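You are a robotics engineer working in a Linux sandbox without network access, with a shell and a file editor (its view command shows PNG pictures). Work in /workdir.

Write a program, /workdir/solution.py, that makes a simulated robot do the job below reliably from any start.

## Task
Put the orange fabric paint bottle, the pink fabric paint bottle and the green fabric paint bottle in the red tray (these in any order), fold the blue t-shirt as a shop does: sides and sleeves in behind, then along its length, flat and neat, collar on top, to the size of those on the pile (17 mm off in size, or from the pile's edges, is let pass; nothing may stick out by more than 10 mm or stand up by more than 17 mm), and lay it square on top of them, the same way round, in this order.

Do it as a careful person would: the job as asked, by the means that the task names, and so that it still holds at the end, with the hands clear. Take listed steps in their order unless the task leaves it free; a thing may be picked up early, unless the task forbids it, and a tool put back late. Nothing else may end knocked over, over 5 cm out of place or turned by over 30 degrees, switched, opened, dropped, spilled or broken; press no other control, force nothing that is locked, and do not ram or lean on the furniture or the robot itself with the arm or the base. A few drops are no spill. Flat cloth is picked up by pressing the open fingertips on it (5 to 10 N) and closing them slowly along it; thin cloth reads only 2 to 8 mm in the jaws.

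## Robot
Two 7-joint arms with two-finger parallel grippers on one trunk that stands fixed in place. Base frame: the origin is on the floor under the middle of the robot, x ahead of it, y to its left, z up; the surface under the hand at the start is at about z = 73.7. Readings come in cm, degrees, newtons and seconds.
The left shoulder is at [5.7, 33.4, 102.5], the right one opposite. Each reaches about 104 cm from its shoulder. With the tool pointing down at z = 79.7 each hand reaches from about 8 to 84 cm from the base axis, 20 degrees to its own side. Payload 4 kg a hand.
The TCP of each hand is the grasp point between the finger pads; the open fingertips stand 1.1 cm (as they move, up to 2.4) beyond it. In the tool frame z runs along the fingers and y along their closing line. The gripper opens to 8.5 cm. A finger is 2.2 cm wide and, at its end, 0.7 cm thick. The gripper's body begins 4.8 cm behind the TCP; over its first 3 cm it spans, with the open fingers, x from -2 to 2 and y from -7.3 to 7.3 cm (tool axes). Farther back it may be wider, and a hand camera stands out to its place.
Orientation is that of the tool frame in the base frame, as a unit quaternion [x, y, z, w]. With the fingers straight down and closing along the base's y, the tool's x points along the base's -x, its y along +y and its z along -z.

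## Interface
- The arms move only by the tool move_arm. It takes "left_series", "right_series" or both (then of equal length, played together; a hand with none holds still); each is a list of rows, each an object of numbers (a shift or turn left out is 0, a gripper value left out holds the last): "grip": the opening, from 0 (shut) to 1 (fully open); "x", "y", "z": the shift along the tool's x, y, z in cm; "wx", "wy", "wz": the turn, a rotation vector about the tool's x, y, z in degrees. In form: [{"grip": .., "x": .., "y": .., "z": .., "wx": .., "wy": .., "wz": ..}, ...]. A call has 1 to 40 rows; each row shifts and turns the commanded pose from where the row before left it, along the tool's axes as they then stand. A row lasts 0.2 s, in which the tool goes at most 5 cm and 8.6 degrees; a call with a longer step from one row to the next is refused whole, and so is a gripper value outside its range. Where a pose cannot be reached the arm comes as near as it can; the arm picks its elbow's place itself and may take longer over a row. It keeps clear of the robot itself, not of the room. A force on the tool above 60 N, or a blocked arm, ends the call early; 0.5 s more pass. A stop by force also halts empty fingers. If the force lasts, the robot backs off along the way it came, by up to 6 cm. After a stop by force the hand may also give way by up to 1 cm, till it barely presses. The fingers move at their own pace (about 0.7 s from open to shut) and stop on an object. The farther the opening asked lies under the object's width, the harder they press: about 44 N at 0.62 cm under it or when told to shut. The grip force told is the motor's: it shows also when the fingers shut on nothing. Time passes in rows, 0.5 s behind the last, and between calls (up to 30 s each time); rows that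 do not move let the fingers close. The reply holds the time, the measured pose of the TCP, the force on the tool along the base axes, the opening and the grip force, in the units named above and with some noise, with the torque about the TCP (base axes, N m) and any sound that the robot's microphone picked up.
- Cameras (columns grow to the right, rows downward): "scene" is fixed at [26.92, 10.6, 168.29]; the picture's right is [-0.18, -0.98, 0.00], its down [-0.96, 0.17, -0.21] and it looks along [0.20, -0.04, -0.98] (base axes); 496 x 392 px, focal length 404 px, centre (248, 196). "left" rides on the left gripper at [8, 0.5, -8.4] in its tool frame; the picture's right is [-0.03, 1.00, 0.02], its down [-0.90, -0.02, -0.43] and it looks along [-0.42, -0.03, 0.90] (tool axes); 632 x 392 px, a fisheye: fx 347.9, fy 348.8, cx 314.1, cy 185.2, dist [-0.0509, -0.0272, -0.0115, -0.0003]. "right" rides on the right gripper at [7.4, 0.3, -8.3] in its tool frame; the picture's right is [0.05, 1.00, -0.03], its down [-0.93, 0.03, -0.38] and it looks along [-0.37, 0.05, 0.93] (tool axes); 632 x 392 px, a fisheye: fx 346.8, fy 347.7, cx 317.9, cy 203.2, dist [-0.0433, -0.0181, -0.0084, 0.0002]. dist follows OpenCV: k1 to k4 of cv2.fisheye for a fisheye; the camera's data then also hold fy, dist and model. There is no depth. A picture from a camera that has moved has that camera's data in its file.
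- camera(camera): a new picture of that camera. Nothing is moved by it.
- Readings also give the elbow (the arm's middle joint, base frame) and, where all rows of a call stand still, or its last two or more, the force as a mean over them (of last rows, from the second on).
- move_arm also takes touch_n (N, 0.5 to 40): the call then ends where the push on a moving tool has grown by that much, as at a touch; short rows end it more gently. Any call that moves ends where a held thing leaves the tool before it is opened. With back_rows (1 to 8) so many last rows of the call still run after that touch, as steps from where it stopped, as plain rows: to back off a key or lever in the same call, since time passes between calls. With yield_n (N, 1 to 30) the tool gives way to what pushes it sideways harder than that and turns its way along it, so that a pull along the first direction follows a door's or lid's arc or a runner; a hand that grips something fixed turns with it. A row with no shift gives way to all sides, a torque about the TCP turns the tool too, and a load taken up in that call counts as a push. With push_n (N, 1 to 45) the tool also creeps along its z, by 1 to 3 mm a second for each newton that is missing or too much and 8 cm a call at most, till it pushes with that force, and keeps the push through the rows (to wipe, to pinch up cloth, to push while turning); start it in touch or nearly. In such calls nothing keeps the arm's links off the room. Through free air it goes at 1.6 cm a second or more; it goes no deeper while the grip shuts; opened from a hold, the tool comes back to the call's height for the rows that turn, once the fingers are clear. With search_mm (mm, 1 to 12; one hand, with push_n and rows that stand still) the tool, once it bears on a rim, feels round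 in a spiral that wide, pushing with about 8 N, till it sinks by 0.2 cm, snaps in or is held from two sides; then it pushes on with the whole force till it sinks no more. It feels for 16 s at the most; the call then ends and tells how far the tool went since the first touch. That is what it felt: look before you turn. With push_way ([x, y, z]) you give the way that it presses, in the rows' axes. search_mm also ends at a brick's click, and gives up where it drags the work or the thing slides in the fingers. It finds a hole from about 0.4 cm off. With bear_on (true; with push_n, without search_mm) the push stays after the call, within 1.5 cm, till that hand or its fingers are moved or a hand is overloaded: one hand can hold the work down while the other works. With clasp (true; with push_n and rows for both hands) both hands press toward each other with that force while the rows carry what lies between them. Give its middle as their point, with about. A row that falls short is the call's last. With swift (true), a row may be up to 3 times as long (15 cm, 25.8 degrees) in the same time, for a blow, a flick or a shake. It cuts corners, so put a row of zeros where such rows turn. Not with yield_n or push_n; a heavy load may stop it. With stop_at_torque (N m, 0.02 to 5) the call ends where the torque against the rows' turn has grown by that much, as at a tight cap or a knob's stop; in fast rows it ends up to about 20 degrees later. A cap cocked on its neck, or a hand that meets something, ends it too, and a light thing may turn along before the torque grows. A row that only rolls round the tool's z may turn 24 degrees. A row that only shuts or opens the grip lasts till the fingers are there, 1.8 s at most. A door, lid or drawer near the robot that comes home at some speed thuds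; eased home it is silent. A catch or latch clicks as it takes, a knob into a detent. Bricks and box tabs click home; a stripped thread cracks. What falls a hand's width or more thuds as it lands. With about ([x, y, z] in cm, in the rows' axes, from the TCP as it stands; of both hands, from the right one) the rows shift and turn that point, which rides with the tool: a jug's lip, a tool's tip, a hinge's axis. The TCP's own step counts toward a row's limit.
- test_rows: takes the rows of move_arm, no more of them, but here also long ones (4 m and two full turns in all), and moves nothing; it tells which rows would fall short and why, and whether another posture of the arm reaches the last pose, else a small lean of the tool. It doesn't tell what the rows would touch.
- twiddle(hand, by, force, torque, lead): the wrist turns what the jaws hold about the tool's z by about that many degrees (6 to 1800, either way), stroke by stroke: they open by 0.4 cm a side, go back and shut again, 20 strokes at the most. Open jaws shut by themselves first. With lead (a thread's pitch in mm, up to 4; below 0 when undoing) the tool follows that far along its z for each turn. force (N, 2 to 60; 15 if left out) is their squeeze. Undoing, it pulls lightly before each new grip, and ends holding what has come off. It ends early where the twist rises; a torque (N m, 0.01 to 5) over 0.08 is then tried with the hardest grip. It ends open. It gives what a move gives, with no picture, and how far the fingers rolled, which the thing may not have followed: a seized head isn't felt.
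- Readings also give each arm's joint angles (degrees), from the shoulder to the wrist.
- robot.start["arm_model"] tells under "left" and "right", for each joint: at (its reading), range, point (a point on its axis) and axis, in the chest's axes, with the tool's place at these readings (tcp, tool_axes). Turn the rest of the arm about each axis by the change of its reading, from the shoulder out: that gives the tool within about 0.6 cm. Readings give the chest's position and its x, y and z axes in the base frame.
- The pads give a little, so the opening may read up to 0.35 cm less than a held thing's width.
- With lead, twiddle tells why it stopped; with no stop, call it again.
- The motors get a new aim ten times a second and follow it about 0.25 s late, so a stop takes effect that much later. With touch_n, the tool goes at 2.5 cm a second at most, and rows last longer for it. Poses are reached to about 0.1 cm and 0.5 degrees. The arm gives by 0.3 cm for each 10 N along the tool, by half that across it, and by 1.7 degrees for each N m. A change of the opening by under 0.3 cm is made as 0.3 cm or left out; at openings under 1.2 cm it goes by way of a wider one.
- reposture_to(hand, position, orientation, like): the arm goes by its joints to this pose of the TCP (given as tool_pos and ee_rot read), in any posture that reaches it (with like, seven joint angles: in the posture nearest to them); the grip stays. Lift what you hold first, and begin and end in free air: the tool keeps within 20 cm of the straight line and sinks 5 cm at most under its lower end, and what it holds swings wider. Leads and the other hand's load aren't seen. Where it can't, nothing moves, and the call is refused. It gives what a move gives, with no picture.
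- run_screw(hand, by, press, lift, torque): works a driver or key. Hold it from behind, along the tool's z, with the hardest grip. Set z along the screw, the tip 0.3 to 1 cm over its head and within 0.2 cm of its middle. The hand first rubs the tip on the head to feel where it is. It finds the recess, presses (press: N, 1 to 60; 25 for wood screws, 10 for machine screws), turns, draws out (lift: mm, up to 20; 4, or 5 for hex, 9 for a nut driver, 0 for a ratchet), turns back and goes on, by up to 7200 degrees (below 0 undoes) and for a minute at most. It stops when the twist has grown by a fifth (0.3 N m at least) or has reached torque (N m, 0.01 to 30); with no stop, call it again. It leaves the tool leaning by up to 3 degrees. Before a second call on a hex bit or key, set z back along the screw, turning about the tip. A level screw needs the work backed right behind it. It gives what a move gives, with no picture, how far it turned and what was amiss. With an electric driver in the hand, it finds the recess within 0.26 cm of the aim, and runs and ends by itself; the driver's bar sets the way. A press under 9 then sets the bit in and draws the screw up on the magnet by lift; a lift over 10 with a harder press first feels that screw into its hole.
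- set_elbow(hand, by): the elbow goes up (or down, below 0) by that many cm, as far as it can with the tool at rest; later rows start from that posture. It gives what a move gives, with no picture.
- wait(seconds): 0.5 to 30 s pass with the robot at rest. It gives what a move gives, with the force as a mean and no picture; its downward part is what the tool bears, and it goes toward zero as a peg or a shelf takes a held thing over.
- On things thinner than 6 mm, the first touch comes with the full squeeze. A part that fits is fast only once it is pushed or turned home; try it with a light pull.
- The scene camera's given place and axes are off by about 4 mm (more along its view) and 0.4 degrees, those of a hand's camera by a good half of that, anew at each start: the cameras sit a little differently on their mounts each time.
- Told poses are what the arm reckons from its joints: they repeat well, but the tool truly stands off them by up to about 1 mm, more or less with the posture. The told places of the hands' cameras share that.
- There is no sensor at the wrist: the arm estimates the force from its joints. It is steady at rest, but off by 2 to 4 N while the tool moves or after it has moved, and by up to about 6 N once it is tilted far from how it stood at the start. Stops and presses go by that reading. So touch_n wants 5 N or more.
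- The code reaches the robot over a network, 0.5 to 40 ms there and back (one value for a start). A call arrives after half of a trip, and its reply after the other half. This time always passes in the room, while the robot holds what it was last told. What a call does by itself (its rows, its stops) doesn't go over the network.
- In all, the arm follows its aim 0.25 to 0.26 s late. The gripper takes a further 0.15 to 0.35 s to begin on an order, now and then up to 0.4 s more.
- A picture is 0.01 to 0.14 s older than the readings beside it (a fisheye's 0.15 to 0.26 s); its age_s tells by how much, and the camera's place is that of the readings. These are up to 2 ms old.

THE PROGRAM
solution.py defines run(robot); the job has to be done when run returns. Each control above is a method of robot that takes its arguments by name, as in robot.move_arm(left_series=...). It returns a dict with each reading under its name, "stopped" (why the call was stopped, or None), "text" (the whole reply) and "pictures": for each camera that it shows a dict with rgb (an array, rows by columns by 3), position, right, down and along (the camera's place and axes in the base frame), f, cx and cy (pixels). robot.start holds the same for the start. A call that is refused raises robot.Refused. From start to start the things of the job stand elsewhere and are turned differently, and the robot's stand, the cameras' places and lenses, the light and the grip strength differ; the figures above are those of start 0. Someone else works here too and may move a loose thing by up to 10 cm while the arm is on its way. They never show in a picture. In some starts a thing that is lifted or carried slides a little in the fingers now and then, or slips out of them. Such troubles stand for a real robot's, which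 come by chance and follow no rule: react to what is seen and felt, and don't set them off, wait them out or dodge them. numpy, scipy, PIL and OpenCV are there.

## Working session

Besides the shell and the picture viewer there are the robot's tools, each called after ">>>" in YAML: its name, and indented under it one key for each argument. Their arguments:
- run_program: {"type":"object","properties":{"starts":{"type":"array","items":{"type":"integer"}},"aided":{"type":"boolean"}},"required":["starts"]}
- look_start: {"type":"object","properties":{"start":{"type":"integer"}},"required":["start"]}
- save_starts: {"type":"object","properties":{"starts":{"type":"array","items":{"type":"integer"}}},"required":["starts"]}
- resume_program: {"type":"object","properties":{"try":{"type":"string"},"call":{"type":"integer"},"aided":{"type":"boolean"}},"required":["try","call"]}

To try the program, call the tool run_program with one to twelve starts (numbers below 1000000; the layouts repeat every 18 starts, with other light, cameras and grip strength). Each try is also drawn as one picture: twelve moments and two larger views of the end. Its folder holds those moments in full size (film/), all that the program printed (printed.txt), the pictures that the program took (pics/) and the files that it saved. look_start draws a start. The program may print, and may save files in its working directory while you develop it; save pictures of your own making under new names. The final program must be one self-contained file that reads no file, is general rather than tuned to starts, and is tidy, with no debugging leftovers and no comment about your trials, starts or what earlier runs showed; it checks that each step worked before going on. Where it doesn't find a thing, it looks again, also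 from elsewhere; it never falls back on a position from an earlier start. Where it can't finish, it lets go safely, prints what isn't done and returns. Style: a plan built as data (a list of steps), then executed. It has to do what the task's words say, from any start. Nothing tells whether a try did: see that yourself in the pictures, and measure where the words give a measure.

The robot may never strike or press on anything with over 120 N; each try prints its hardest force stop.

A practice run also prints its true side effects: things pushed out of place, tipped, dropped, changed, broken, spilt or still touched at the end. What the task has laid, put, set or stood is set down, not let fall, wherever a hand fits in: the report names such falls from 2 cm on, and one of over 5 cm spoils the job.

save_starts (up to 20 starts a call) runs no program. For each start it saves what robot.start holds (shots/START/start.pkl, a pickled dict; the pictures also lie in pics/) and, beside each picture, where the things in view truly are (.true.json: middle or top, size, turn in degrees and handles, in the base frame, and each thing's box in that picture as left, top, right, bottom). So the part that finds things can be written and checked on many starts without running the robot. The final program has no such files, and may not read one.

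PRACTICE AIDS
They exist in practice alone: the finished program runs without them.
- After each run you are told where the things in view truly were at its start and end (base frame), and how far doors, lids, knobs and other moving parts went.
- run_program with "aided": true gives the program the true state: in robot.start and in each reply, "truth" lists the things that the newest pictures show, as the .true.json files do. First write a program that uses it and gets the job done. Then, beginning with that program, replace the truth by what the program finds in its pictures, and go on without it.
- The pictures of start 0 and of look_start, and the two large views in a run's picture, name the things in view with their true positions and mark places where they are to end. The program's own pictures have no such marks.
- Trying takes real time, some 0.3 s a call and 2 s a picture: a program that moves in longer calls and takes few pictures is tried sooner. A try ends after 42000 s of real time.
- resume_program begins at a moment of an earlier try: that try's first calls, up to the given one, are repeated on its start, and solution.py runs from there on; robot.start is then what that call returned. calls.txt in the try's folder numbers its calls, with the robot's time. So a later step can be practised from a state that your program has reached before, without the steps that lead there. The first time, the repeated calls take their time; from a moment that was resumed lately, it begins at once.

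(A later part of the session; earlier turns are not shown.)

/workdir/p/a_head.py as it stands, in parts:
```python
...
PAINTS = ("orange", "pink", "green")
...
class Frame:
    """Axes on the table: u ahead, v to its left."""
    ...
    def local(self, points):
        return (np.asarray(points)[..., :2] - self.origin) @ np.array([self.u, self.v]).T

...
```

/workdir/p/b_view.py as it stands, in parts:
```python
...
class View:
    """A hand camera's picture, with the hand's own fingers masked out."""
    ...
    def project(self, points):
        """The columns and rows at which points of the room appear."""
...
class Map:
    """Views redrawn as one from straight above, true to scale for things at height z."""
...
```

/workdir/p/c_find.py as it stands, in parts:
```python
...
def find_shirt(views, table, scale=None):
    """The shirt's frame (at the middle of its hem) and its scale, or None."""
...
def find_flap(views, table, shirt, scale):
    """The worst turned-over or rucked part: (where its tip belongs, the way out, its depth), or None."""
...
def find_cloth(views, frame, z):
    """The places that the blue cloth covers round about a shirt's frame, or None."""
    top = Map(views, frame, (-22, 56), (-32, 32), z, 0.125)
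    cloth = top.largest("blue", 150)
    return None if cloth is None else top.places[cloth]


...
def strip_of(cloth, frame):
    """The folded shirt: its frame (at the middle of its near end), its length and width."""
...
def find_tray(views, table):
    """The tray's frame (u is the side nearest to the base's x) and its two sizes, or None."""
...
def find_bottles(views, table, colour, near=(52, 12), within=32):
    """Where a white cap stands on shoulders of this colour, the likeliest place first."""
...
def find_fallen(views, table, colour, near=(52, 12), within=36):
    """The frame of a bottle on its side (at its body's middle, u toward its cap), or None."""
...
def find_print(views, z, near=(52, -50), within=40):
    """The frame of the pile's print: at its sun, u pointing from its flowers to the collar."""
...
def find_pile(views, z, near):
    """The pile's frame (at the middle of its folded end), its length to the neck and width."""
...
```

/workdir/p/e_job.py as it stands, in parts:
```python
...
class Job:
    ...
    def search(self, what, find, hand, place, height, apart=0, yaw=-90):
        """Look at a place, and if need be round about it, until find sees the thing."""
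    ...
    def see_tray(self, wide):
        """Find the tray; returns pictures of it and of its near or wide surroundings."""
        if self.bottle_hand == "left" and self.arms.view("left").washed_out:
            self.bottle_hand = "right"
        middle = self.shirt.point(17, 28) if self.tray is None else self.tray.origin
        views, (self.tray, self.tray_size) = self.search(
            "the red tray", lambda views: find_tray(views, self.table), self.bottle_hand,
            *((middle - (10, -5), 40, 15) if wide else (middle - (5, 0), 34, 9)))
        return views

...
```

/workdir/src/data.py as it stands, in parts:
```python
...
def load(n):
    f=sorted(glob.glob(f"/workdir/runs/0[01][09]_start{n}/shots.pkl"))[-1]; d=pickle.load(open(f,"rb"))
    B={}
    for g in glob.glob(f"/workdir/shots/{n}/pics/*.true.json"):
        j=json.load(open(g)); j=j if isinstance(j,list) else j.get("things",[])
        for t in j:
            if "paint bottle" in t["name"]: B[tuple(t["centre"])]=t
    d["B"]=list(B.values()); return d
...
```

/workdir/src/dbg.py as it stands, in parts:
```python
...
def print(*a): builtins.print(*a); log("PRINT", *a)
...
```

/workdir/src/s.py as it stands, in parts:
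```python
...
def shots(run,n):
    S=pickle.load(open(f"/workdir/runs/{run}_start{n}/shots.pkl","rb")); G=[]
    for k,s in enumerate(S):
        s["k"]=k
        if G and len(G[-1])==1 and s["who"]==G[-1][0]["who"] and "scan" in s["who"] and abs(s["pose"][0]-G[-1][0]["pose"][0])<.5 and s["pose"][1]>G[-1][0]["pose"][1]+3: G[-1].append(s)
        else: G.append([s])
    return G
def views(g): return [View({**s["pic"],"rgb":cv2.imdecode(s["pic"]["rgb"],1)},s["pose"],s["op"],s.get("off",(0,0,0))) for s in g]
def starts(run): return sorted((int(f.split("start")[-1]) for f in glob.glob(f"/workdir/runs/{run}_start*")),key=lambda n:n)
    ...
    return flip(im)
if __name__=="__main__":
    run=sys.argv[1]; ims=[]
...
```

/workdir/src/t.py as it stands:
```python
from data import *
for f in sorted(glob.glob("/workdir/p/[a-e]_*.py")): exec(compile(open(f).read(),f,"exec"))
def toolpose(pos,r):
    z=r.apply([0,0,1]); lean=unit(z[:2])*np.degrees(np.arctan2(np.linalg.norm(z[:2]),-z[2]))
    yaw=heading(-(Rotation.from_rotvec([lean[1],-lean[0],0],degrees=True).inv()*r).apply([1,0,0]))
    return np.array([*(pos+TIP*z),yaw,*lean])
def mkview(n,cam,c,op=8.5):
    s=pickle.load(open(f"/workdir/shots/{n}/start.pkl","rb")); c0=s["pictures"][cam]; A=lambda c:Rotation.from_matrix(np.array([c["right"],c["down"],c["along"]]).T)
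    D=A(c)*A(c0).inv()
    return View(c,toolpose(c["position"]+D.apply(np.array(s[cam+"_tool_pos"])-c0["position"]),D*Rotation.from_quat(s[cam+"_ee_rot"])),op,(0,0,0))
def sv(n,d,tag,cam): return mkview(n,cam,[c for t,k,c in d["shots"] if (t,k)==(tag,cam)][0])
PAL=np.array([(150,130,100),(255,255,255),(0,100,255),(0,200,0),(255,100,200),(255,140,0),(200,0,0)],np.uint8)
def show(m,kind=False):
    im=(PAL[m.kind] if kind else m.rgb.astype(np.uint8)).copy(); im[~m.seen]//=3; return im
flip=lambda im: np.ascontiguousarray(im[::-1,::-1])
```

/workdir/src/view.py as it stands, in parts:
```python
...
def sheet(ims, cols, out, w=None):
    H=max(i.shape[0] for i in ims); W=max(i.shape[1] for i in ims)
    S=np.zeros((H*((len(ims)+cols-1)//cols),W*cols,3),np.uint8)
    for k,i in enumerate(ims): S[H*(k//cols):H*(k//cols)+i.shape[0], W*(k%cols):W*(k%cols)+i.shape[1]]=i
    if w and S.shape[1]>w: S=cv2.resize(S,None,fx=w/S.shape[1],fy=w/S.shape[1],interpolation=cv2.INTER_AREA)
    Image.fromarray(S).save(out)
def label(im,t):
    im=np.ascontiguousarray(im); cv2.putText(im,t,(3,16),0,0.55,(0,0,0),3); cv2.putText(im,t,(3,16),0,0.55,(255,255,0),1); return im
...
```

```bash
cd /workdir/src && python3 - <<'EOF'
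from s import *
ims=[cv2.imread(f)[...,::-1] for f in sorted(glob.glob("/workdir/runs/022_start14/pics/*left.png"))[:2]]
s=pickle.load(open("/workdir/shots/14/start.pkl","rb")) if glob.glob("/workdir/shots/14/start.pkl") else None
for f in sorted(glob.glob("/workdir/runs/0[01]*_start14/pics/*left.png"))[:4]: ims.append(cv2.imread(f)[...,::-1]); print(f)
if s: ims.append(np.uint8(s["pictures"]["left"]["rgb"]))
sheet(ims,3,"/workdir/v/a.png",1500)
R=[]
for f in glob.glob("/workdir/shots/*/start.pkl"):
    s=pickle.load(open(f,"rb"))
    for c in ("left","right","scene"):
        a=np.array(s["pictures"][c]["rgb"]); R.append((round(float(np.mean(a.max(2)>250)),2),int(np.median(a.mean(2))),f.split("/")[-2],c))
R.sort(reverse=True); print(len(R),R[:8]); print(sorted(R,key=lambda r:r[1])[:5],sorted(R,key=lambda r:r[1])[-6:])
EOF
```

```text
/workdir/runs/010_start14/pics/000_left.png
/workdir/runs/010_start14/pics/007_left.png
/workdir/runs/010_start14/pics/010_left.png
/workdir/runs/016_start14/pics/000_left.png
234 [(0.81, 237, '14', 'left'), (0.17, 151, '31', 'left'), (0.12, 148, '0', 'left'), (0.11, 134, '41', 'right'), (0.08, 137, '3', 'left'), (0.07, 145, '1032', 'right'), (0.06, 135, '1002', 'left'), (0.05, 130, '41', 'left')]
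[(0.0, 79, '26', 'scene'), (0.0, 79, '1021', 'scene'), (0.0, 80, '8', 'scene'), (0.0, 80, '1005', 'scene'), (0.0, 80, '1003', 'scene')] [(0.01, 142, '49', 'left'), (0.02, 143, '1014', 'left'), (0.07, 145, '1032', 'right'), (0.12, 148, '0', 'left'), (0.17, 151, '31', 'left'), (0.81, 237, '14', 'left')]
```

View /workdir/v/a.png

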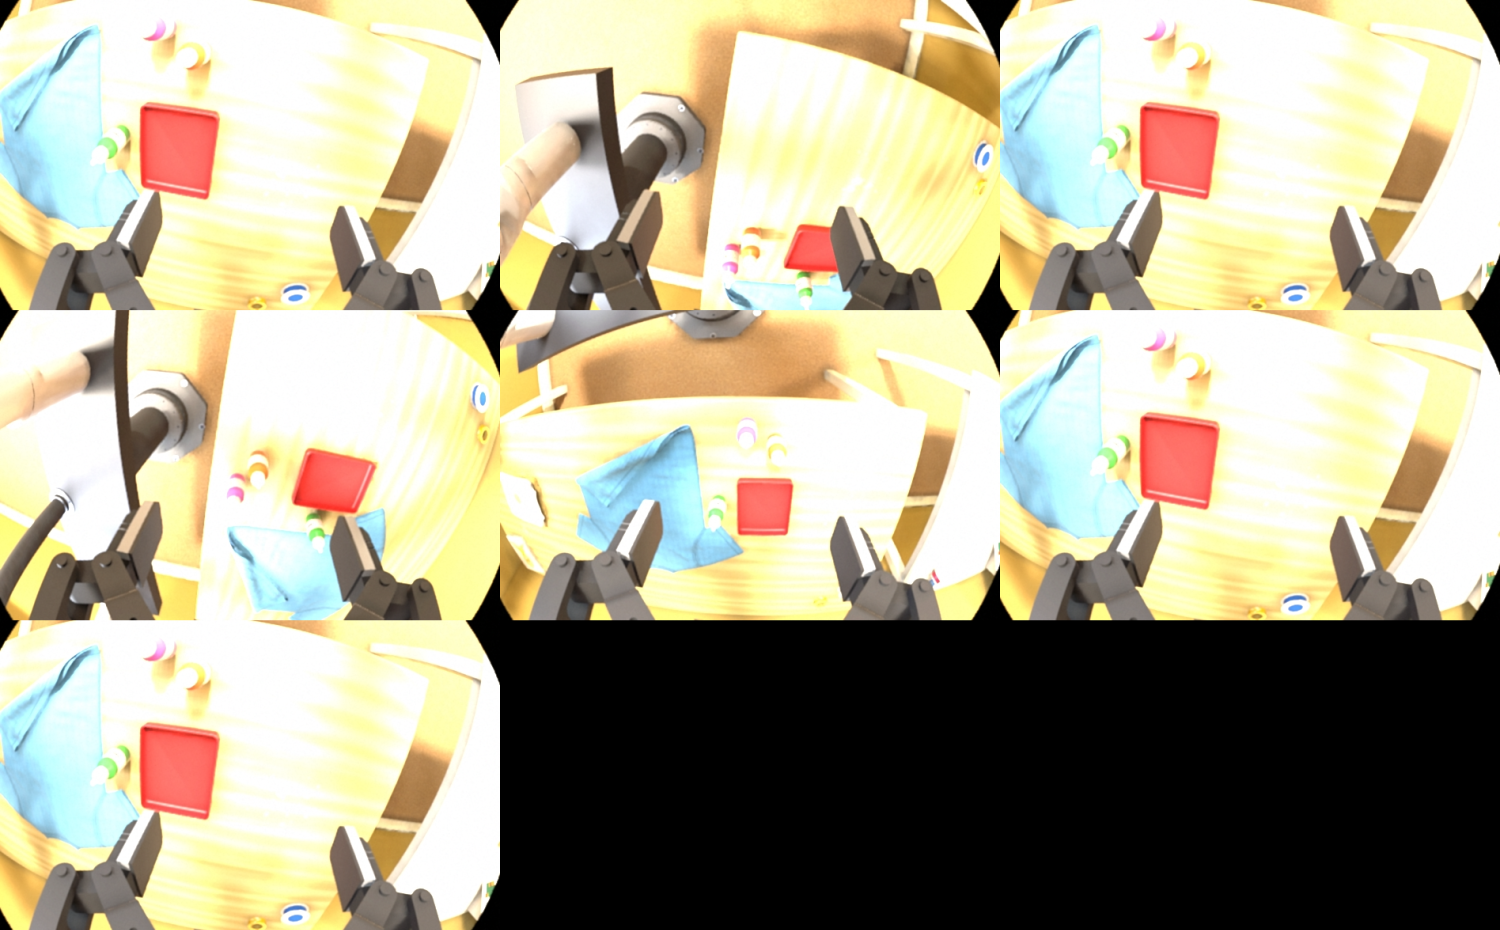

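```bash
cd /workdir/src && cat > wo.py <<'EOF'
from s import *
gain=float(sys.argv[1])
def wv(g,k): return [View({**s["pic"],"rgb":np.clip(cv2.imdecode(s["pic"]["rgb"],1)*k,0,255)},s["pose"],s["op"],s["off"]) for s in g]
ims=[]
for n in starts("022"):
    G=shots("022",n); pick=lambda p,i=0:[g for g in G if re.search(p,g[0]["who"])][i]
    st=np.array(pickle.load(open(f"/workdir/shots/{n}/start.pkl","rb"))["pictures"]["right"]["rgb"]).astype(float)
    k=next(k for k in np.arange(1,5,.05) if np.median(np.clip(st*k,0,255).mean(2))>=gain)
    o="%d k%.2f"%(n,k)
    g=pick("fold_side/see_shirt"); z=g[0]["z"]; a,b=find_shirt(views(g),z),find_shirt(wv(g,k),z)
    o+=" wo%d shirt %s"%(wv(g,k)[0].washed_out,b and ((b[0].origin-a[0].origin).round(1),round(b[0].yaw-a[0].yaw,1),round(b[1]-a[1],3),find_flap(wv(g,k),z,*b) is None))
    g=pick("^see_pile"); a,b=find_print(views(g),z+4),find_print(wv(g,k),z+4); o+=" print %s"%(b and (b.origin-a.origin).round(1))
    g=pick("lay_on_pile/see_pile"); m=a.origin; a,b=find_pile(views(g),z+4,m),find_pile(wv(g,k),z+4,m); o+=" pile %s"%str(b and ((b[0].origin-a[0].origin).round(1),round(b[0].yaw-a[0].yaw,1),round(b[1]-a[1],1),round(b[2]-a[2],1)))
    sun=find_print(views(g),z+4,m,24); o+=" sun@%s"%a[0].local(sun.origin).round(1)
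    ims.append(flip(show(Map(wv(g,k),a[0],(-5,27),(-14,14),z+4,.125))))
    for p,f,h in (("lay_on_pile/see_cloth","shirt",1.2),("pat/see_laid","pile",5.5)):
        g=pick(p); F=Frame(*g[0][f]); a=strip_of(find_cloth(views(g),F,z+h),F); c=find_cloth(wv(g,k),F,z+h); b=c is not None and strip_of(c,F)
        o+=" k %s"%str(b and ((b[0].origin-a[0].origin).round(1),round(b[0].yaw-a[0].yaw)))
    print(o.replace("np.float64","").replace("array",""))
sheet(ims,6,"/workdir/v/a.png",1400)
EOF
python3 wo.py 235
```

```text
14 k2.70 wo1 shirt None print None pile None sun@[9.8 0.2] k (([0.5, 0.1]), -1) k False
1009 k2.65 wo1 shirt None print None pile None sun@[9.8 0.2] k (([ 0.7, -0.7]), 3) k (([0.2, 0.1]), -3)
1010 k3.00 wo1 shirt None print None pile None sun@[10.   0.2] k (([ 0.6, -0. ]), 0) k (([-3. , -0.9]), 12)
1012 k2.45 wo1 shirt (([ 0.3, -0.1]), (0.2), (-0.006), False) print None pile None sun@[9.8 0.2] k (([0.1, 0. ]), 0) k (([ 0.3, -0.8]), -5)
1024 k2.70 wo1 shirt (([ 0.2, -0.1]), (0.6), (-0.004), False) print None pile None sun@[9.7 0.2] k (([ 0.5, -0.6]), 2) k (([ 0.2, -2.7]), -1)
1031 k2.50 wo1 shirt (([ 0.3, -0. ]), (0.2), (-0.005), False) print None pile None sun@[9.8 0.2] k (([0.2, 0. ]), 0) k (([ 2. , -1.4]), 0)
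1032 k2.05 wo1 shirt (([0.2, 0. ]), (0.0), (-0.005), False) print None pile None sun@[9.9 0.4] k (([0.1, 0. ]), 0) k (([-0.2,  0.1]), -2)
1033 k3.10 wo1 shirt None print None pile None sun@[9.7 0.2] k (([2., 0.]), 0) k (([1.6, 9.9]), -38)
1034 k2.50 wo1 shirt (([ 0.3, -0.1]), (0.0), (-0.006), False) print None pile None sun@[10.   0.3] k (([ 0.1, -0. ]), 0) k (([-0.6, -3.5]), -1)
1035 k2.95 wo1 shirt None print None pile None sun@[9.9 0.4] k (([ 0.8, -0.8]), 3) k (([1.6, 0.9]), -3)
1036 k2.60 wo1 shirt (([0.5, 0.1]), (0.1), (-0.011), False) print None pile None sun@[9.7 0.2] k (([1.5, 0.2]), 0) k (([ 0.6, -0. ]), 0)
1039 k2.80 wo1 shirt (([0.4, 0.1]), (-0.1), (-0.007), False) print None pile None sun@[9.8 0.2] k (([0.1, 0.4]), -1) k (([0., 0.]), -1)
```

View /workdir/v/a.png

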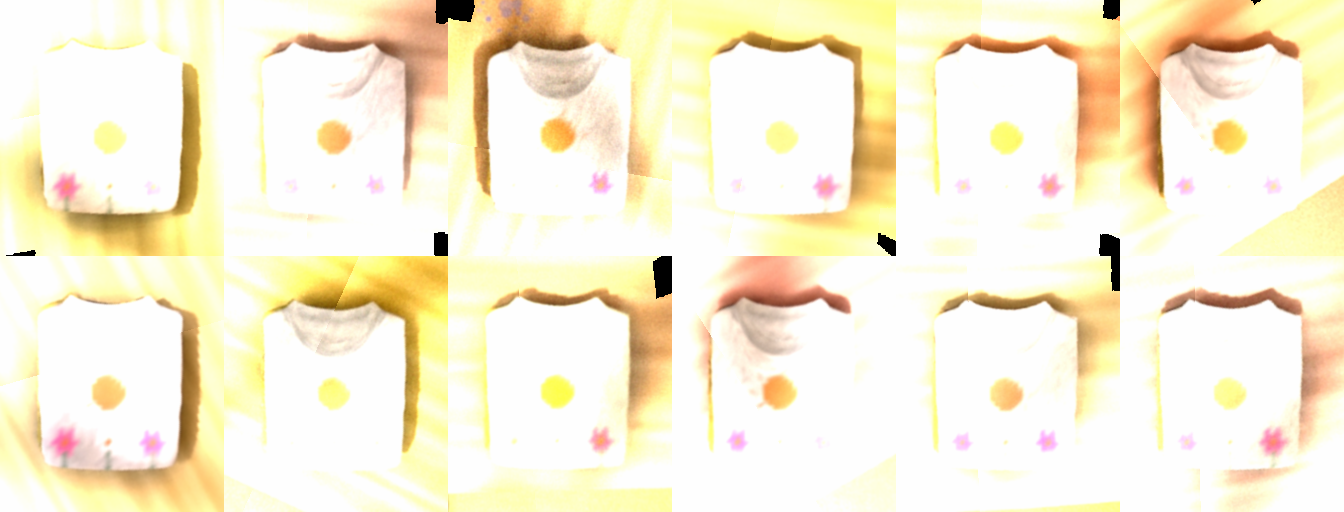

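>>> save_starts:
  starts: [2000,2001,2002,2003,2004,2005,2006,2007,2008,2009,2010,2011,2012,2013,2014,2015,2016,2017,2018,2019]

```text
shots/2000: start.pkl, pics/000_scene.true.json, pics/000_right.true.json, pics/000_left.true.json
shots/2001: start.pkl, pics/000_scene.true.json, pics/000_right.true.json, pics/000_left.true.json
shots/2002: start.pkl, pics/000_scene.true.json, pics/000_right.true.json, pics/000_left.true.json
shots/2003: start.pkl, pics/000_scene.true.json, pics/000_right.true.json, pics/000_left.true.json
shots/2004: start.pkl, pics/000_scene.true.json, pics/000_right.true.json, pics/000_left.true.json
shots/2005: start.pkl, pics/000_scene.true.json, pics/000_right.true.json, pics/000_left.true.json
shots/2006: start.pkl, pics/000_scene.true.json, pics/000_right.true.json, pics/000_left.true.json
shots/2007: start.pkl, pics/000_scene.true.json, pics/000_right.true.json, pics/000_left.true.json
shots/2008: start.pkl, pics/000_scene.true.json, pics/000_right.true.json, pics/000_left.true.json
shots/2009: start.pkl, pics/000_scene.true.json, pics/000_right.true.json, pics/000_left.true.json
shots/2010: start.pkl, 
shots/2011: start.pkl, pics/000_scene.true.json, pics/000_right.true.json, pics/000_left.true.json
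shots/2012: start.pkl, pics/000_scene.true.json, pics/000_right.true.json, pics/000_left.true.json
shots/2013: start.pkl, pics/000_scene.true.json, pics/000_right.true.json, pics/000_left.true.json
shots/2014: start.pkl, pics/000_scene.true.json, pics/000_right.true.json, pics/000_left.true.json
shots/2015: start.pkl, pics/000_scene.true.json, pics/000_right.true.json, pics/000_left.true.json
shots/2016: start.pkl, pics/000_scene.true.json, pics/000_right.true.json, pics/000_left.true.json
shots/2017: start.pkl, pics/000_scene.true.json, pics/000_right.true.json, pics/000_left.true.json
shots/2018: start.pkl, pics/000_scene.true.json, pics/000_right.true.json, pics/000_left.true.json
shots/2019: start.pkl, pics/000_scene.true.json, pics/000_right.true.json, pics/000_left.true.json
```

>>> save_starts:
  starts: [2020,2021,2022,2023,2024,2025,2026,2027,2028,2029,2030,2031,2032,2033,2034,2035,2036,2037,2038,2039]

```text
shots/2020: start.pkl, pics/000_scene.true.json, pics/000_right.true.json, pics/000_left.true.json
shots/2021: start.pkl, pics/000_scene.true.json, pics/000_right.true.json, pics/000_left.true.json
shots/2022: start.pkl, pics/000_scene.true.json, pics/000_right.true.json, pics/000_left.true.json
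shots/2023: start.pkl, pics/000_scene.true.json, pics/000_right.true.json, pics/000_left.true.json
shots/2024: start.pkl, pics/000_scene.true.json, pics/000_right.true.json, pics/000_left.true.json
shots/2025: start.pkl, pics/000_scene.true.json, pics/000_right.true.json, pics/000_left.true.json
shots/2026: start.pkl, pics/000_scene.true.json, pics/000_right.true.json, pics/000_left.true.json
shots/2027: start.pkl, pics/000_scene.true.json, pics/000_right.true.json, pics/000_left.true.json
shots/2028: start.pkl, pics/000_scene.true.json, pics/000_right.true.json, pics/000_left.true.json
shots/2029: start.pkl, pics/000_scene.true.json, pics/000_right.true.json, pics/000_left.true.json
shots/2030: start.pkl, pics/000_scene.true.json, pics/000_right.true.json, pics/000_left.true.json
shots/2031: start.pkl, pics/000_scene.true.json, pics/000_right.true.json, pics/000_left.true.json
shots/2032: start.pkl, pics/000_scene.true.json, pics/000_right.true.json, pics/000_left.true.json
shots/2033: start.pkl, pics/000_scene.true.json, pics/000_right.true.json, pics/000_left.true.json
shots/2034: start.pkl, pics/000_scene.true.json, pics/000_right.true.json, pics/000_left.true.json
shots/2035: start.pkl, pics/000_scene.true.json, pics/000_right.true.json, pics/000_left.true.json
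shots/2036: start.pkl, pics/000_scene.true.json, pics/000_right.true.json, pics/000_left.true.json
shots/2037: start.pkl, pics/000_scene.true.json, pics/000_right.true.json, pics/000_left.true.json
shots/2038: start.pkl, pics/000_scene.true.json, pics/000_right.true.json, pics/000_left.true.json
shots/2039: start.pkl, pics/000_scene.true.json, pics/000_right.true.json, pics/000_left.true.json
```

>>> save_starts:
  starts: [2040,2041,2042,2043,2044,2045,2046,2047,2048,2049,2050,2051,2052,2053,2054,2055,2056,2057,2058,2059]

```text
shots/2040: start.pkl, pics/000_scene.true.json, pics/000_right.true.json, pics/000_left.true.json
shots/2041: start.pkl, pics/000_scene.true.json, pics/000_right.true.json, pics/000_left.true.json
shots/2042: start.pkl, pics/000_scene.true.json, pics/000_right.true.json, pics/000_left.true.json
shots/2043: start.pkl, pics/000_scene.true.json, pics/000_right.true.json, pics/000_left.true.json
shots/2044: start.pkl, pics/000_scene.true.json, pics/000_right.true.json, pics/000_left.true.json
shots/2045: start.pkl, pics/000_scene.true.json, pics/000_right.true.json, pics/000_left.true.json
shots/2046: start.pkl, 
shots/2047: start.pkl, pics/000_scene.true.json, pics/000_right.true.json, pics/000_left.true.json
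shots/2048: start.pkl, pics/000_scene.true.json, pics/000_right.true.json, pics/000_left.true.json
shots/2049: start.pkl, pics/000_scene.true.json, pics/000_right.true.json, pics/000_left.true.json
shots/2050: start.pkl, pics/000_scene.true.json, pics/000_right.true.json, pics/000_left.true.json
shots/2051: start.pkl, pics/000_scene.true.json, pics/000_right.true.json, pics/000_left.true.json
shots/2052: start.pkl, pics/000_scene.true.json, pics/000_right.true.json, pics/000_left.true.json
shots/2053: start.pkl, pics/000_scene.true.json, pics/000_right.true.json, pics/000_left.true.json
shots/2054: start.pkl, pics/000_scene.true.json, pics/000_right.true.json, pics/000_left.true.json
shots/2055: start.pkl, pics/000_scene.true.json, pics/000_right.true.json, pics/000_left.true.json
shots/2056: start.pkl, pics/000_scene.true.json, pics/000_right.true.json, pics/000_left.true.json
shots/2057: start.pkl, pics/000_scene.true.json, pics/000_right.true.json, pics/000_left.true.json
shots/2058: start.pkl, pics/000_scene.true.json, pics/000_right.true.json, pics/000_left.true.json
shots/2059: start.pkl, pics/000_scene.true.json, pics/000_right.true.json, pics/000_left.true.json
```

>>> save_starts:
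  starts: [2060,2061,2062,2063,2064,2065,2066,2067,2068,2069,2070,2071,2072,2073,2074,2075,2076,2077,2078,2079]

```text
shots/2060: start.pkl, pics/000_scene.true.json, pics/000_right.true.json, pics/000_left.true.json
shots/2061: start.pkl, pics/000_scene.true.json, pics/000_right.true.json, pics/000_left.true.json
shots/2062: start.pkl, pics/000_scene.true.json, pics/000_right.true.json, pics/000_left.true.json
shots/2063: start.pkl, pics/000_scene.true.json, pics/000_right.true.json, pics/000_left.true.json
shots/2064: start.pkl, 
shots/2065: start.pkl, pics/000_scene.true.json, pics/000_right.true.json, pics/000_left.true.json
shots/2066: start.pkl, pics/000_scene.true.json, pics/000_right.true.json, pics/000_left.true.json
shots/2067: start.pkl, pics/000_scene.true.json, pics/000_right.true.json, pics/000_left.true.json
shots/2068: start.pkl, pics/000_scene.true.json, pics/000_right.true.json, pics/000_left.true.json
shots/2069: start.pkl, pics/000_scene.true.json, pics/000_right.true.json, pics/000_left.true.json
shots/2070: start.pkl, pics/000_scene.true.json, pics/000_right.true.json, pics/000_left.true.json
shots/2071: start.pkl, pics/000_scene.true.json, pics/000_right.true.json, pics/000_left.true.json
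shots/2072: start.pkl, pics/000_scene.true.json, pics/000_right.true.json, pics/000_left.true.json
shots/2073: start.pkl, pics/000_scene.true.json, pics/000_right.true.json, pics/000_left.true.json
shots/2074: start.pkl, pics/000_scene.true.json, pics/000_right.true.json, pics/000_left.true.json
shots/2075: start.pkl, pics/000_scene.true.json, pics/000_right.true.json, pics/000_left.true.json
shots/2076: start.pkl, pics/000_scene.true.json, pics/000_right.true.json, pics/000_left.true.json
shots/2077: start.pkl, pics/000_scene.true.json, pics/000_right.true.json, pics/000_left.true.json
shots/2078: start.pkl, pics/000_scene.true.json, pics/000_right.true.json, pics/000_left.true.json
shots/2079: start.pkl, pics/000_scene.true.json, pics/000_right.true.json, pics/000_left.true.json
```

>>> save_starts:
  starts: [2080,2081,2082,2083,2084,2085,2086,2087,2088,2089,2090,2091,2092,2093,2094,2095,2096,2097,2098,2099]

```text
shots/2080: start.pkl, pics/000_scene.true.json, pics/000_right.true.json, pics/000_left.true.json
shots/2081: start.pkl, pics/000_scene.true.json, pics/000_right.true.json, pics/000_left.true.json
shots/2082: start.pkl, 
shots/2083: start.pkl, pics/000_scene.true.json, pics/000_right.true.json, pics/000_left.true.json
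shots/2084: start.pkl, pics/000_scene.true.json, pics/000_right.true.json, pics/000_left.true.json
shots/2085: start.pkl, pics/000_scene.true.json, pics/000_right.true.json, pics/000_left.true.json
shots/2086: start.pkl, pics/000_scene.true.json, pics/000_right.true.json, pics/000_left.true.json
shots/2087: start.pkl, pics/000_scene.true.json, pics/000_right.true.json, pics/000_left.true.json
shots/2088: start.pkl, pics/000_scene.true.json, pics/000_right.true.json, pics/000_left.true.json
shots/2089: start.pkl, pics/000_scene.true.json, pics/000_right.true.json, pics/000_left.true.json
shots/2090: start.pkl, pics/000_scene.true.json, pics/000_right.true.json, pics/000_left.true.json
shots/2091: start.pkl, pics/000_scene.true.json, pics/000_right.true.json, pics/000_left.true.json
shots/2092: start.pkl, pics/000_scene.true.json, pics/000_right.true.json, pics/000_left.true.json
shots/2093: start.pkl, pics/000_scene.true.json, pics/000_right.true.json, pics/000_left.true.json
shots/2094: start.pkl, pics/000_scene.true.json, pics/000_right.true.json, pics/000_left.true.json
shots/2095: start.pkl, pics/000_scene.true.json, pics/000_right.true.json, pics/000_left.true.json
shots/2096: start.pkl, pics/000_scene.true.json, pics/000_right.true.json, pics/000_left.true.json
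shots/2097: start.pkl, pics/000_scene.true.json, pics/000_right.true.json, pics/000_left.true.json
shots/2098: start.pkl, pics/000_scene.true.json, pics/000_right.true.json, pics/000_left.true.json
shots/2099: start.pkl, 
```

>>> save_starts:
  starts: [2100,2101,2102,2103,2104,2105,2106,2107,2108,2109,2110,2111,2112,2113,2114,2115,2116,2117,2118,2119]

```text
shots/2100: start.pkl, 
shots/2101: start.pkl, pics/000_scene.true.json, pics/000_right.true.json, pics/000_left.true.json
shots/2102: start.pkl, pics/000_scene.true.json, pics/000_right.true.json, pics/000_left.true.json
shots/2103: start.pkl, pics/000_scene.true.json, pics/000_right.true.json, pics/000_left.true.json
shots/2104: start.pkl, pics/000_scene.true.json, pics/000_right.true.json, pics/000_left.true.json
shots/2105: start.pkl, pics/000_scene.true.json, pics/000_right.true.json, pics/000_left.true.json
shots/2106: start.pkl, pics/000_scene.true.json, pics/000_right.true.json, pics/000_left.true.json
shots/2107: start.pkl, pics/000_scene.true.json, pics/000_right.true.json, pics/000_left.true.json
shots/2108: start.pkl, pics/000_scene.true.json, pics/000_right.true.json, pics/000_left.true.json
shots/2109: start.pkl, pics/000_scene.true.json, pics/000_right.true.json, pics/000_left.true.json
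shots/2110: start.pkl, pics/000_scene.true.json, pics/000_right.true.json, pics/000_left.true.json
shots/2111: start.pkl, pics/000_scene.true.json, pics/000_right.true.json, pics/000_left.true.json
shots/2112: start.pkl, pics/000_scene.true.json, pics/000_right.true.json, pics/000_left.true.json
shots/2113: start.pkl, pics/000_scene.true.json, pics/000_right.true.json, pics/000_left.true.json
shots/2114: start.pkl, pics/000_scene.true.json, pics/000_right.true.json, pics/000_left.true.json
shots/2115: start.pkl, pics/000_scene.true.json, pics/000_right.true.json, pics/000_left.true.json
shots/2116: start.pkl, pics/000_scene.true.json, pics/000_right.true.json, pics/000_left.true.json
shots/2117: start.pkl, pics/000_scene.true.json, pics/000_right.true.json, pics/000_left.true.json
shots/2118: start.pkl, pics/000_scene.true.json, pics/000_right.true.json, pics/000_left.true.json
shots/2119: start.pkl, pics/000_scene.true.json, pics/000_right.true.json, pics/000_left.true.json
```

```bash
cd /workdir/src; ls -R ../shots/2010 ../shots/2099; python3 - <<'EOF'
from s import *
R=[]
for f in glob.glob("/workdir/shots/*/start.pkl"):
    s=pickle.load(open(f,"rb"))
    if "pictures" not in s or len(s["pictures"])<3: print(f,{k:str(v)[:300] for k,v in s.items()}); continue
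    for c in ("left","right","scene"):
        a=np.array(s["pictures"][c]["rgb"]); R.append((round(float(np.mean(a.max(2)>250)),2),int(np.median(a.mean(2))),f.split("/")[-2],c))
R.sort(reverse=True); print(len(R),R[:10]); H=[r for r in R if r[3]!="scene"]; print(sorted(H,key=lambda r:r[1])[:6],sorted(H,key=lambda r:r[1])[-6:])
sel=[(r[2],r[3]) for r in H[:6]+sorted(H,key=lambda r:r[1])[:3]]
sheet([label(np.ascontiguousarray(np.uint8(pickle.load(open(f"/workdir/shots/{n}/start.pkl","rb"))["pictures"][c]["rgb"])),n+c) for n,c in sel],3,"/workdir/v/a.png",1400)
EOF
```

```text
../shots/2010:
pics
start.pkl

../shots/2010/pics:
000_left.json
000_left.png
000_right.json
000_right.png
000_scene.json
000_scene.png

../shots/2099:
pics
start.pkl

../shots/2099/pics:
000_left.json
000_left.png
000_right.json
000_right.png
000_scene.json
000_scene.png
594 [(0.81, 237, '14', 'left'), (0.17, 151, '31', 'left'), (0.17, 147, '2031', 'right'), (0.12, 148, '0', 'left'), (0.12, 127, '2002', 'left'), (0.11, 134, '41', 'right'), (0.08, 137, '3', 'left'), (0.07, 145, '1032', 'right'), (0.06, 135, '1002', 'left'), (0.06, 132, '2106', 'right')]
[(0.0, 75, '2076', 'right'), (0.0, 83, '2056', 'right'), (0.0, 85, '2077', 'left'), (0.0, 86, '2091', 'right'), (0.0, 86, '18', 'left'), (0.0, 90, '35', 'right')] [(0.17, 147, '2031', 'right'), (0.03, 147, '2029', 'left'), (0.12, 148, '0', 'left'), (0.01, 150, '2032', 'right'), (0.17, 151, '31', 'left'), (0.81, 237, '14', 'left')]
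```

View /workdir/v/a.png

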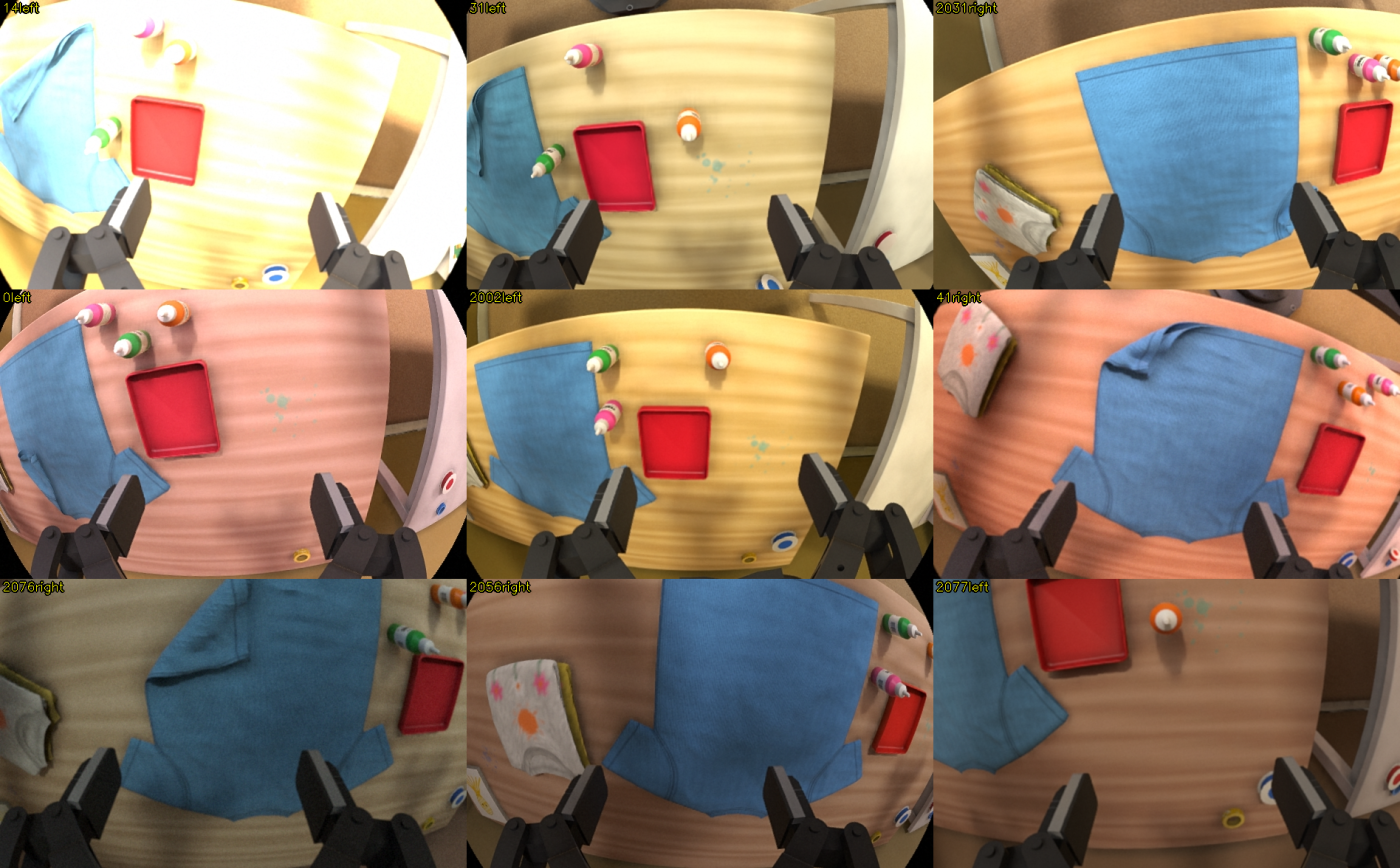

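```bash
cd /workdir/src && cat data.py; cat > st.py <<'EOF'
from s import *
import json,os
from multiprocessing import Pool
def sview(s,c): return View(s["pictures"][c],toolpose(np.array(s[c+"_tool_pos"]),Rotation.from_quat(s[c+"_ee_rot"])),8.5,(0,0,0))
def vis(v,p,z,r):
    P=np.array([[p[0]+a,p[1]+b,z] for a in(-r,0,r) for b in (-r,0,r)]); x,y=v.project(P)
    return all(0<=i<631 and 0<=j<391 and v.clear[int(j),int(i)] for i,j in zip(x,y))
def one(n):
    s=pickle.load(open(f"/workdir/shots/{n}/start.pkl","rb")); L,Rr=sview(s,"left"),sview(s,"right"); o=[]
    hue=[np.round(Map([v],Frame(),(25,85),(-60,50),74.3,.4).table,3).tolist() for v in (L,Rr)]
    f=f"/workdir/shots/{n}/pics/000_left.true.json"
    if not os.path.exists(f): return n,hue,["notruth"],0
    ld=lambda f:(lambda j:j if isinstance(j,list) else next(v for v in j.values() if isinstance(v,list)))(json.load(open(f)))
    T=ld(f); B=[t for t in T if "paint bottle" in t["name"]]; tr=[t for t in T if t["name"]=="red tray"]; cnt=0
    if not tr: return n,hue,[],0
    z=tr[0]["top"][2]-.4
    if vis(L,tr[0]["top"],z+1,7.5):
        r=find_tray([L],z); cnt+=1
        if r is None or np.linalg.norm(r[0].origin-tr[0]["top"][:2])>1: o.append("tray %s"%str(r and ((r[0].origin-tr[0]["top"][:2]).round(1),r[1].round(1))))
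    fb={c:find_bottles([L],z,c) for c in PAINTS}
    for b in B:
        p=np.array(b["centre"][:2])
        if vis(L,p,z+5,2.5) and np.linalg.norm(p-L.place[:2])<24:
            cnt+=1; hit=[c for c in PAINTS if fb[c] and np.linalg.norm(fb[c][0]-p)<1.5]
            if len(hit)!=1: o.append("bottle %s %s d%.0f"%(p,hit,np.linalg.norm(p-L.place[:2])))
    for c in PAINTS:
        if find_fallen([L],z,c): o.append("fallen "+c)
    w=[t for t in ld(f.replace("left","right")) if "white" in t["name"]]
    if w and vis(Rr,w[0]["centre"],z+4,10) and np.linalg.norm(w[0]["centre"][:2]-Rr.place[:2])<35:
        cnt+=1
        if find_pile([Rr],z+4,w[0]["centre"][:2]) is None: o.append("pile print=%s"%(find_print([Rr],z+4) is not None))
    return n,hue,o,cnt
if __name__=="__main__":
    N=sorted(int(f.split("/")[-2]) for f in glob.glob("/workdir/shots/*/start.pkl"))
    R=Pool(8).map(one,N); print(sum(r[3] for r in R),"checks")
    for n,h,o,_ in R:
        if o: print(n,h,o)
    for c in (0,1):
        for k in (0,1):
            S=sorted(R,key=lambda r:r[1][c][k]); print(c,k,[(r[0],round(r[1][c][k],2)) for r in S[:3]+S[-3:]])
EOF
OMP_NUM_THREADS=1 python3 st.py | sed 's/\(\.[0-9][0-9][0-9]\)[0-9]*/\1/g' | cut -c1-200; python3 - <<'EOF'
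from s import *
sheet([label(cv2.imread(f"/workdir/shots/{n}/pics/000_scene.png")[...,::-1].copy(),str(n)) for n in (2010,2046,2064,2028,2099,2081)],3,"/workdir/v/a.png",1200)
EOF
```

```text
from view import *
import json
LAY=[0,1,2,3,4,5,6,7,8,9,10,29,12,13,14,15,16,17]
def load(n):
    f=sorted(glob.glob(f"/workdir/runs/0[01][09]_start{n}/shots.pkl"))[-1]; d=pickle.load(open(f,"rb"))
    B={}
    for g in glob.glob(f"/workdir/shots/{n}/pics/*.true.json"):
        j=json.load(open(g)); j=j if isinstance(j,list) else j.get("things",[])
        for t in j:
            if "paint bottle" in t["name"]: B[tuple(t["centre"])]=t
    d["B"]=list(B.values()); return d
def tray(d): return [t for n,t in d["T"].items() if "tray" in n and "centre" in t] or [t for n,t in d["T"].items() if "tray" in n]
def allpics():
    """(start, layout data, tag, picture)"""
    Ls=[load(n) for n in LAY]
    for n,d in zip(LAY,Ls):
        for t,cam,c in d["shots"]: yield n,d,t+cam[0],c
    for f in sorted(glob.glob("/workdir/shots/*/start.pkl"),key=lambda f:(len(f),f)):
        n=int(f.split("/")[-2]); s=pickle.load(open(f,"rb"))
        for cam in ("left","right"): yield n,Ls[n%18],"s"+cam[0],s["pictures"][cam]
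414 checks
3 [[0.086, -0.167], [0.105, -0.167]] ['fallen green']
9 [[0.082, -0.145], [0.096, -0.128]] ['fallen green']
10 [[0.086, -0.187], [0.125, -0.187]] ['fallen green']
11 [[0.078, -0.206], [0.086, -0.214]] ['notruth']
14 [[-0.0, -0.034], [0.039, -0.153]] ['bottle [44.  17.1] [] d8', 'bottle [40.5 12. ] [] d12']
18 [[0.125, -0.170], [0.133, -0.175]] ['fallen pink']
31 [[0.052, -0.143], [0.054, -0.125]] ['fallen green']
35 [[0.071, -0.193], [0.093, -0.180]] ['fallen green']
36 [[0.079, -0.126], [0.087, -0.133]] ['fallen green']
49 [[0.075, -0.096], [0.079, -0.090]] ['fallen green']
152 [[0.089, -0.143], [0.101, -0.153]] ['fallen green']
188 [[0.104, -0.151], [0.101, -0.168]] ['fallen green']
1000 [[0.142, -0.109], [0.120, -0.120]] ['fallen green']
1001 [[0.079, -0.081], [0.119, -0.101]] ['notruth']
1002 [[0.107, -0.202], [0.105, -0.232]] ['notruth']
1003 [[0.082, -0.119], [0.074, -0.118]] ['fallen green']
1004 [[0.120, -0.155], [0.087, -0.138]] ['fallen green']
1006 [[0.057, -0.119], [0.075, -0.136]] ['fallen green']
1010 [[0.112, -0.148], [0.083, -0.156]] ['fallen green']
1011 [[0.070, -0.128], [0.065, -0.129]] ['fallen green']
1019 [[0.097, -0.138], [0.075, -0.094]] ['notruth']
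1020 [[0.093, -0.167], [0.082, -0.156]] ['notruth']
1021 [[0.086, -0.165], [0.089, -0.152]] ['fallen green']
1022 [[0.107, -0.101], [0.048, -0.072]] ['fallen green']
1023 [[0.111, -0.120], [0.083, -0.111]] ['fallen pink', 'fallen green']
1024 [[0.071, -0.157], [0.123, -0.164]] ['fallen green']
1028 [[0.072, -0.072], [0.104, -0.112]] ['fallen green']
1029 [[0.032, -0.120], [0.032, -0.134]] ['fallen green']
1033 [[0.090, -0.195], [0.054, -0.202]] ['bottle [44.7 20.2] [] d7']
1036 [[0.029, -0.103], [0.052, -0.127]] ['fallen green']
1037 [[0.068, -0.186], [0.064, -0.196]] ['fallen green']
1039 [[0.081, -0.100], [0.071, -0.097]] ['fallen green']
2000 [[0.082, -0.196], [0.093, -0.209]] ['fallen green']
2004 [[0.100, -0.175], [0.068, -0.165]] ['fallen green']
2006 [[0.104, -0.138], [0.127, -0.141]] ['fallen green']
2007 [[0.122, -0.136], [0.086, -0.134]] ['fallen green']
2008 [[0.063, -0.120], [-0.001, -0.054]] ['fallen green']
2009 [[0.074, -0.128], [0.085, -0.125]] ['fallen green']
2010 [[0.123, -0.141], [0.140, -0.144]] ['notruth']
2011 [[0.041, -0.115], [0.030, -0.127]] ['fallen green']
2012 [[0.093, -0.186], [0.101, -0.166]] ['fallen green']
2019 [[0.068, -0.100], [0.112, -0.097]] ['fallen green']
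2022 [[0.054, -0.171], [0.045, -0.170]] ['fallen green']
2024 [[0.048, -0.172], [0.086, -0.173]] ['fallen green']
2029 [[0.082, -0.172], [0.075, -0.173]] ['fallen green']
2030 [[0.041, -0.156], [0.061, -0.146]] ['fallen green']
2031 [[0.093, -0.166], [0.086, -0.178]] ['fallen green']
2034 [[0.052, -0.126], [0.056, -0.131]] ['fallen pink', 'fallen green']
2044 [[0.097, -0.114], [0.082, -0.101]] ['fallen green']
2045 [[0.052, -0.146], [0.030, -0.150]] ['fallen green']
2046 [[0.078, -0.130], [0.082, -0.123]] ['notruth']
2048 [[0.070, -0.141], [0.082, -0.144]] ['fallen green']
2050 [[0.127, -0.175], [0.178, -0.187]] ['fallen green']
2055 [[0.101, -0.150], [0.097, -0.130]] ['fallen pink', 'fallen green']
2056 [[0.086, -0.087], [0.108, -0.128]] ['fallen pink', 'fallen green']
2058 [[0.071, -0.128], [0.065, -0.129]] ['fallen green']
2063 [[0.103, -0.216], [0.112, -0.236]] ['fallen green']
2064 [[0.039, -0.150], [0.046, -0.153]] ['notruth']
2065 [[0.035, -0.173], [0.050, -0.177]] ['fallen green']
2066 [[0.082, -0.126], [0.043, -0.089]] ['fallen green']
2068 [[0.067, -0.120], [0.059, -0.112]] ['fallen green']
2072 [[0.078, -0.122], [0.090, -0.138]] ['fallen green']
2073 [[-0.003, -0.125], [0.035, -0.149]] ['fallen pink', 'fallen green']
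2076 [[0.063, -0.097], [0.039, -0.097]] ['fallen green']
2078 [[0.046, -0.172], [0.090, -0.212]] ['bottle [37.3 18.8] [] d4']
2082 [[0.046, -0.246], [0.057, -0.236]] ['notruth']
2083 [[0.024, -0.160], [0.023, -0.123]] ['fallen green']
2084 [[0.097, -0.115], [0.143, -0.167]] ['fallen green']
2085 [[0.097, -0.174], [0.112, -0.145]] ['fallen green']
2086 [[0.138, -0.186], [0.112, -0.165]] ['fallen green']
2088 [[0.112, -0.231], [0.075, -0.151]] ['fallen pink']
2091 [[0.133, -0.228], [0.112, -0.196]] ['fallen pink', 'fallen green']
2094 [[0.128, -0.136], [0.137, -0.170]] ['fallen green']
2096 [[0.074, -0.112], [0.101, -0.134]] ['fallen green']
2098 [[0.059, -0.078], [0.035, -0.098]] ['fallen green']
2099 [[0.079, -0.180], [0.081, -0.187]] ['notruth']
2100 [[0.085, -0.137], [0.075, -0.137]] ['notruth']
2102 [[0.064, -0.152], [0.072, -0.148]] ['fallen green']
2109 [[0.075, -0.233], [0.050, -0.207]] ['fallen green']
2110 [[0.059, -0.210], [0.092, -0.218]] ['fallen pink']
2112 [[0.082, -0.171], [0.057, -0.209]] ['fallen green']
2116 [[0.076, -0.119], [0.064, -0.115]] ['fallen green']
2119 [[0.070, -0.118], [0.098, -0.187]] ['fallen green']
0 0 [(2073, -0.0), (14, -0.0), (1005, 0.01), (1025, 0.14), (1000, 0.14), (1035, 0.15)]
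0 1 [(2082, -0.25), (2109, -0.23), (1013, -0.23), (2001, -0.06), (2074, -0.05), (14, -0.03)]
1 0 [(2008, -0.0), (2093, 0.02), (116, 0.02), (41, 0.17), (23, 0.18), (2050, 0.18)]
1 1 [(2015, -0.24), (2063, -0.24), (2082, -0.24), (2053, -0.07), (2032, -0.06), (2008, -0.05)]
```

View /workdir/v/a.png

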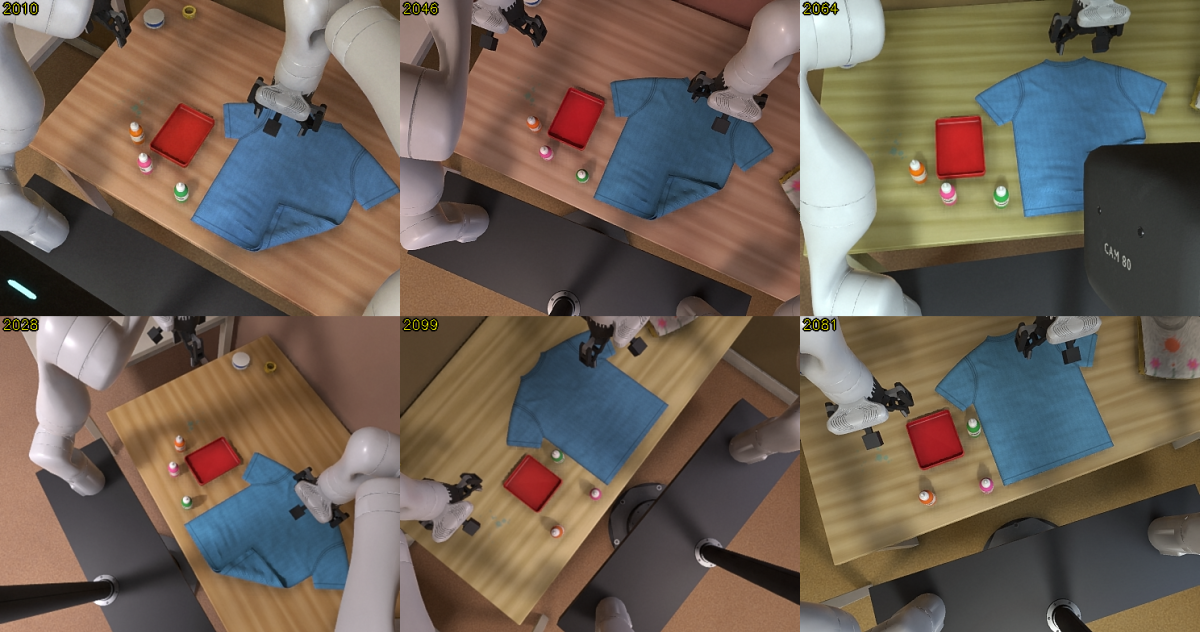

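```bash
cd /workdir/src && python3 - <<'EOF'
from st import *
ims=[]
for n,p in ((1033,(44.7,20.2)),(2078,(37.3,18.8))):
    s=pickle.load(open(f"/workdir/shots/{n}/start.pkl","rb")); L=sview(s,"left")
    m=Map([L],Frame(p),(-10,10),(-10,10),75+4.3,.052); ims+=[np.uint8(s["pictures"]["left"]["rgb"])[:385,120:505],flip(show(m)),flip(show(m,True))]
    print(m.table,np.median(m.hue[(np.hypot(m.u,m.v)<1.5)&(np.hypot(m.u,m.v)>1.1)],axis=0),np.median(m.hue[np.hypot(m.u,m.v)<.6],axis=0))
sheet(ims,3,"/workdir/v/a.png",1000)
EOF
```

```text
[ 0.08235949 -0.17855507] [ 0.25399506 -0.26188505] [0.02926363 0.00546613]
[ 0.04197332 -0.15171649] [ 0.15115264 -0.21341877] [-0.01323614 -0.01660849]
```

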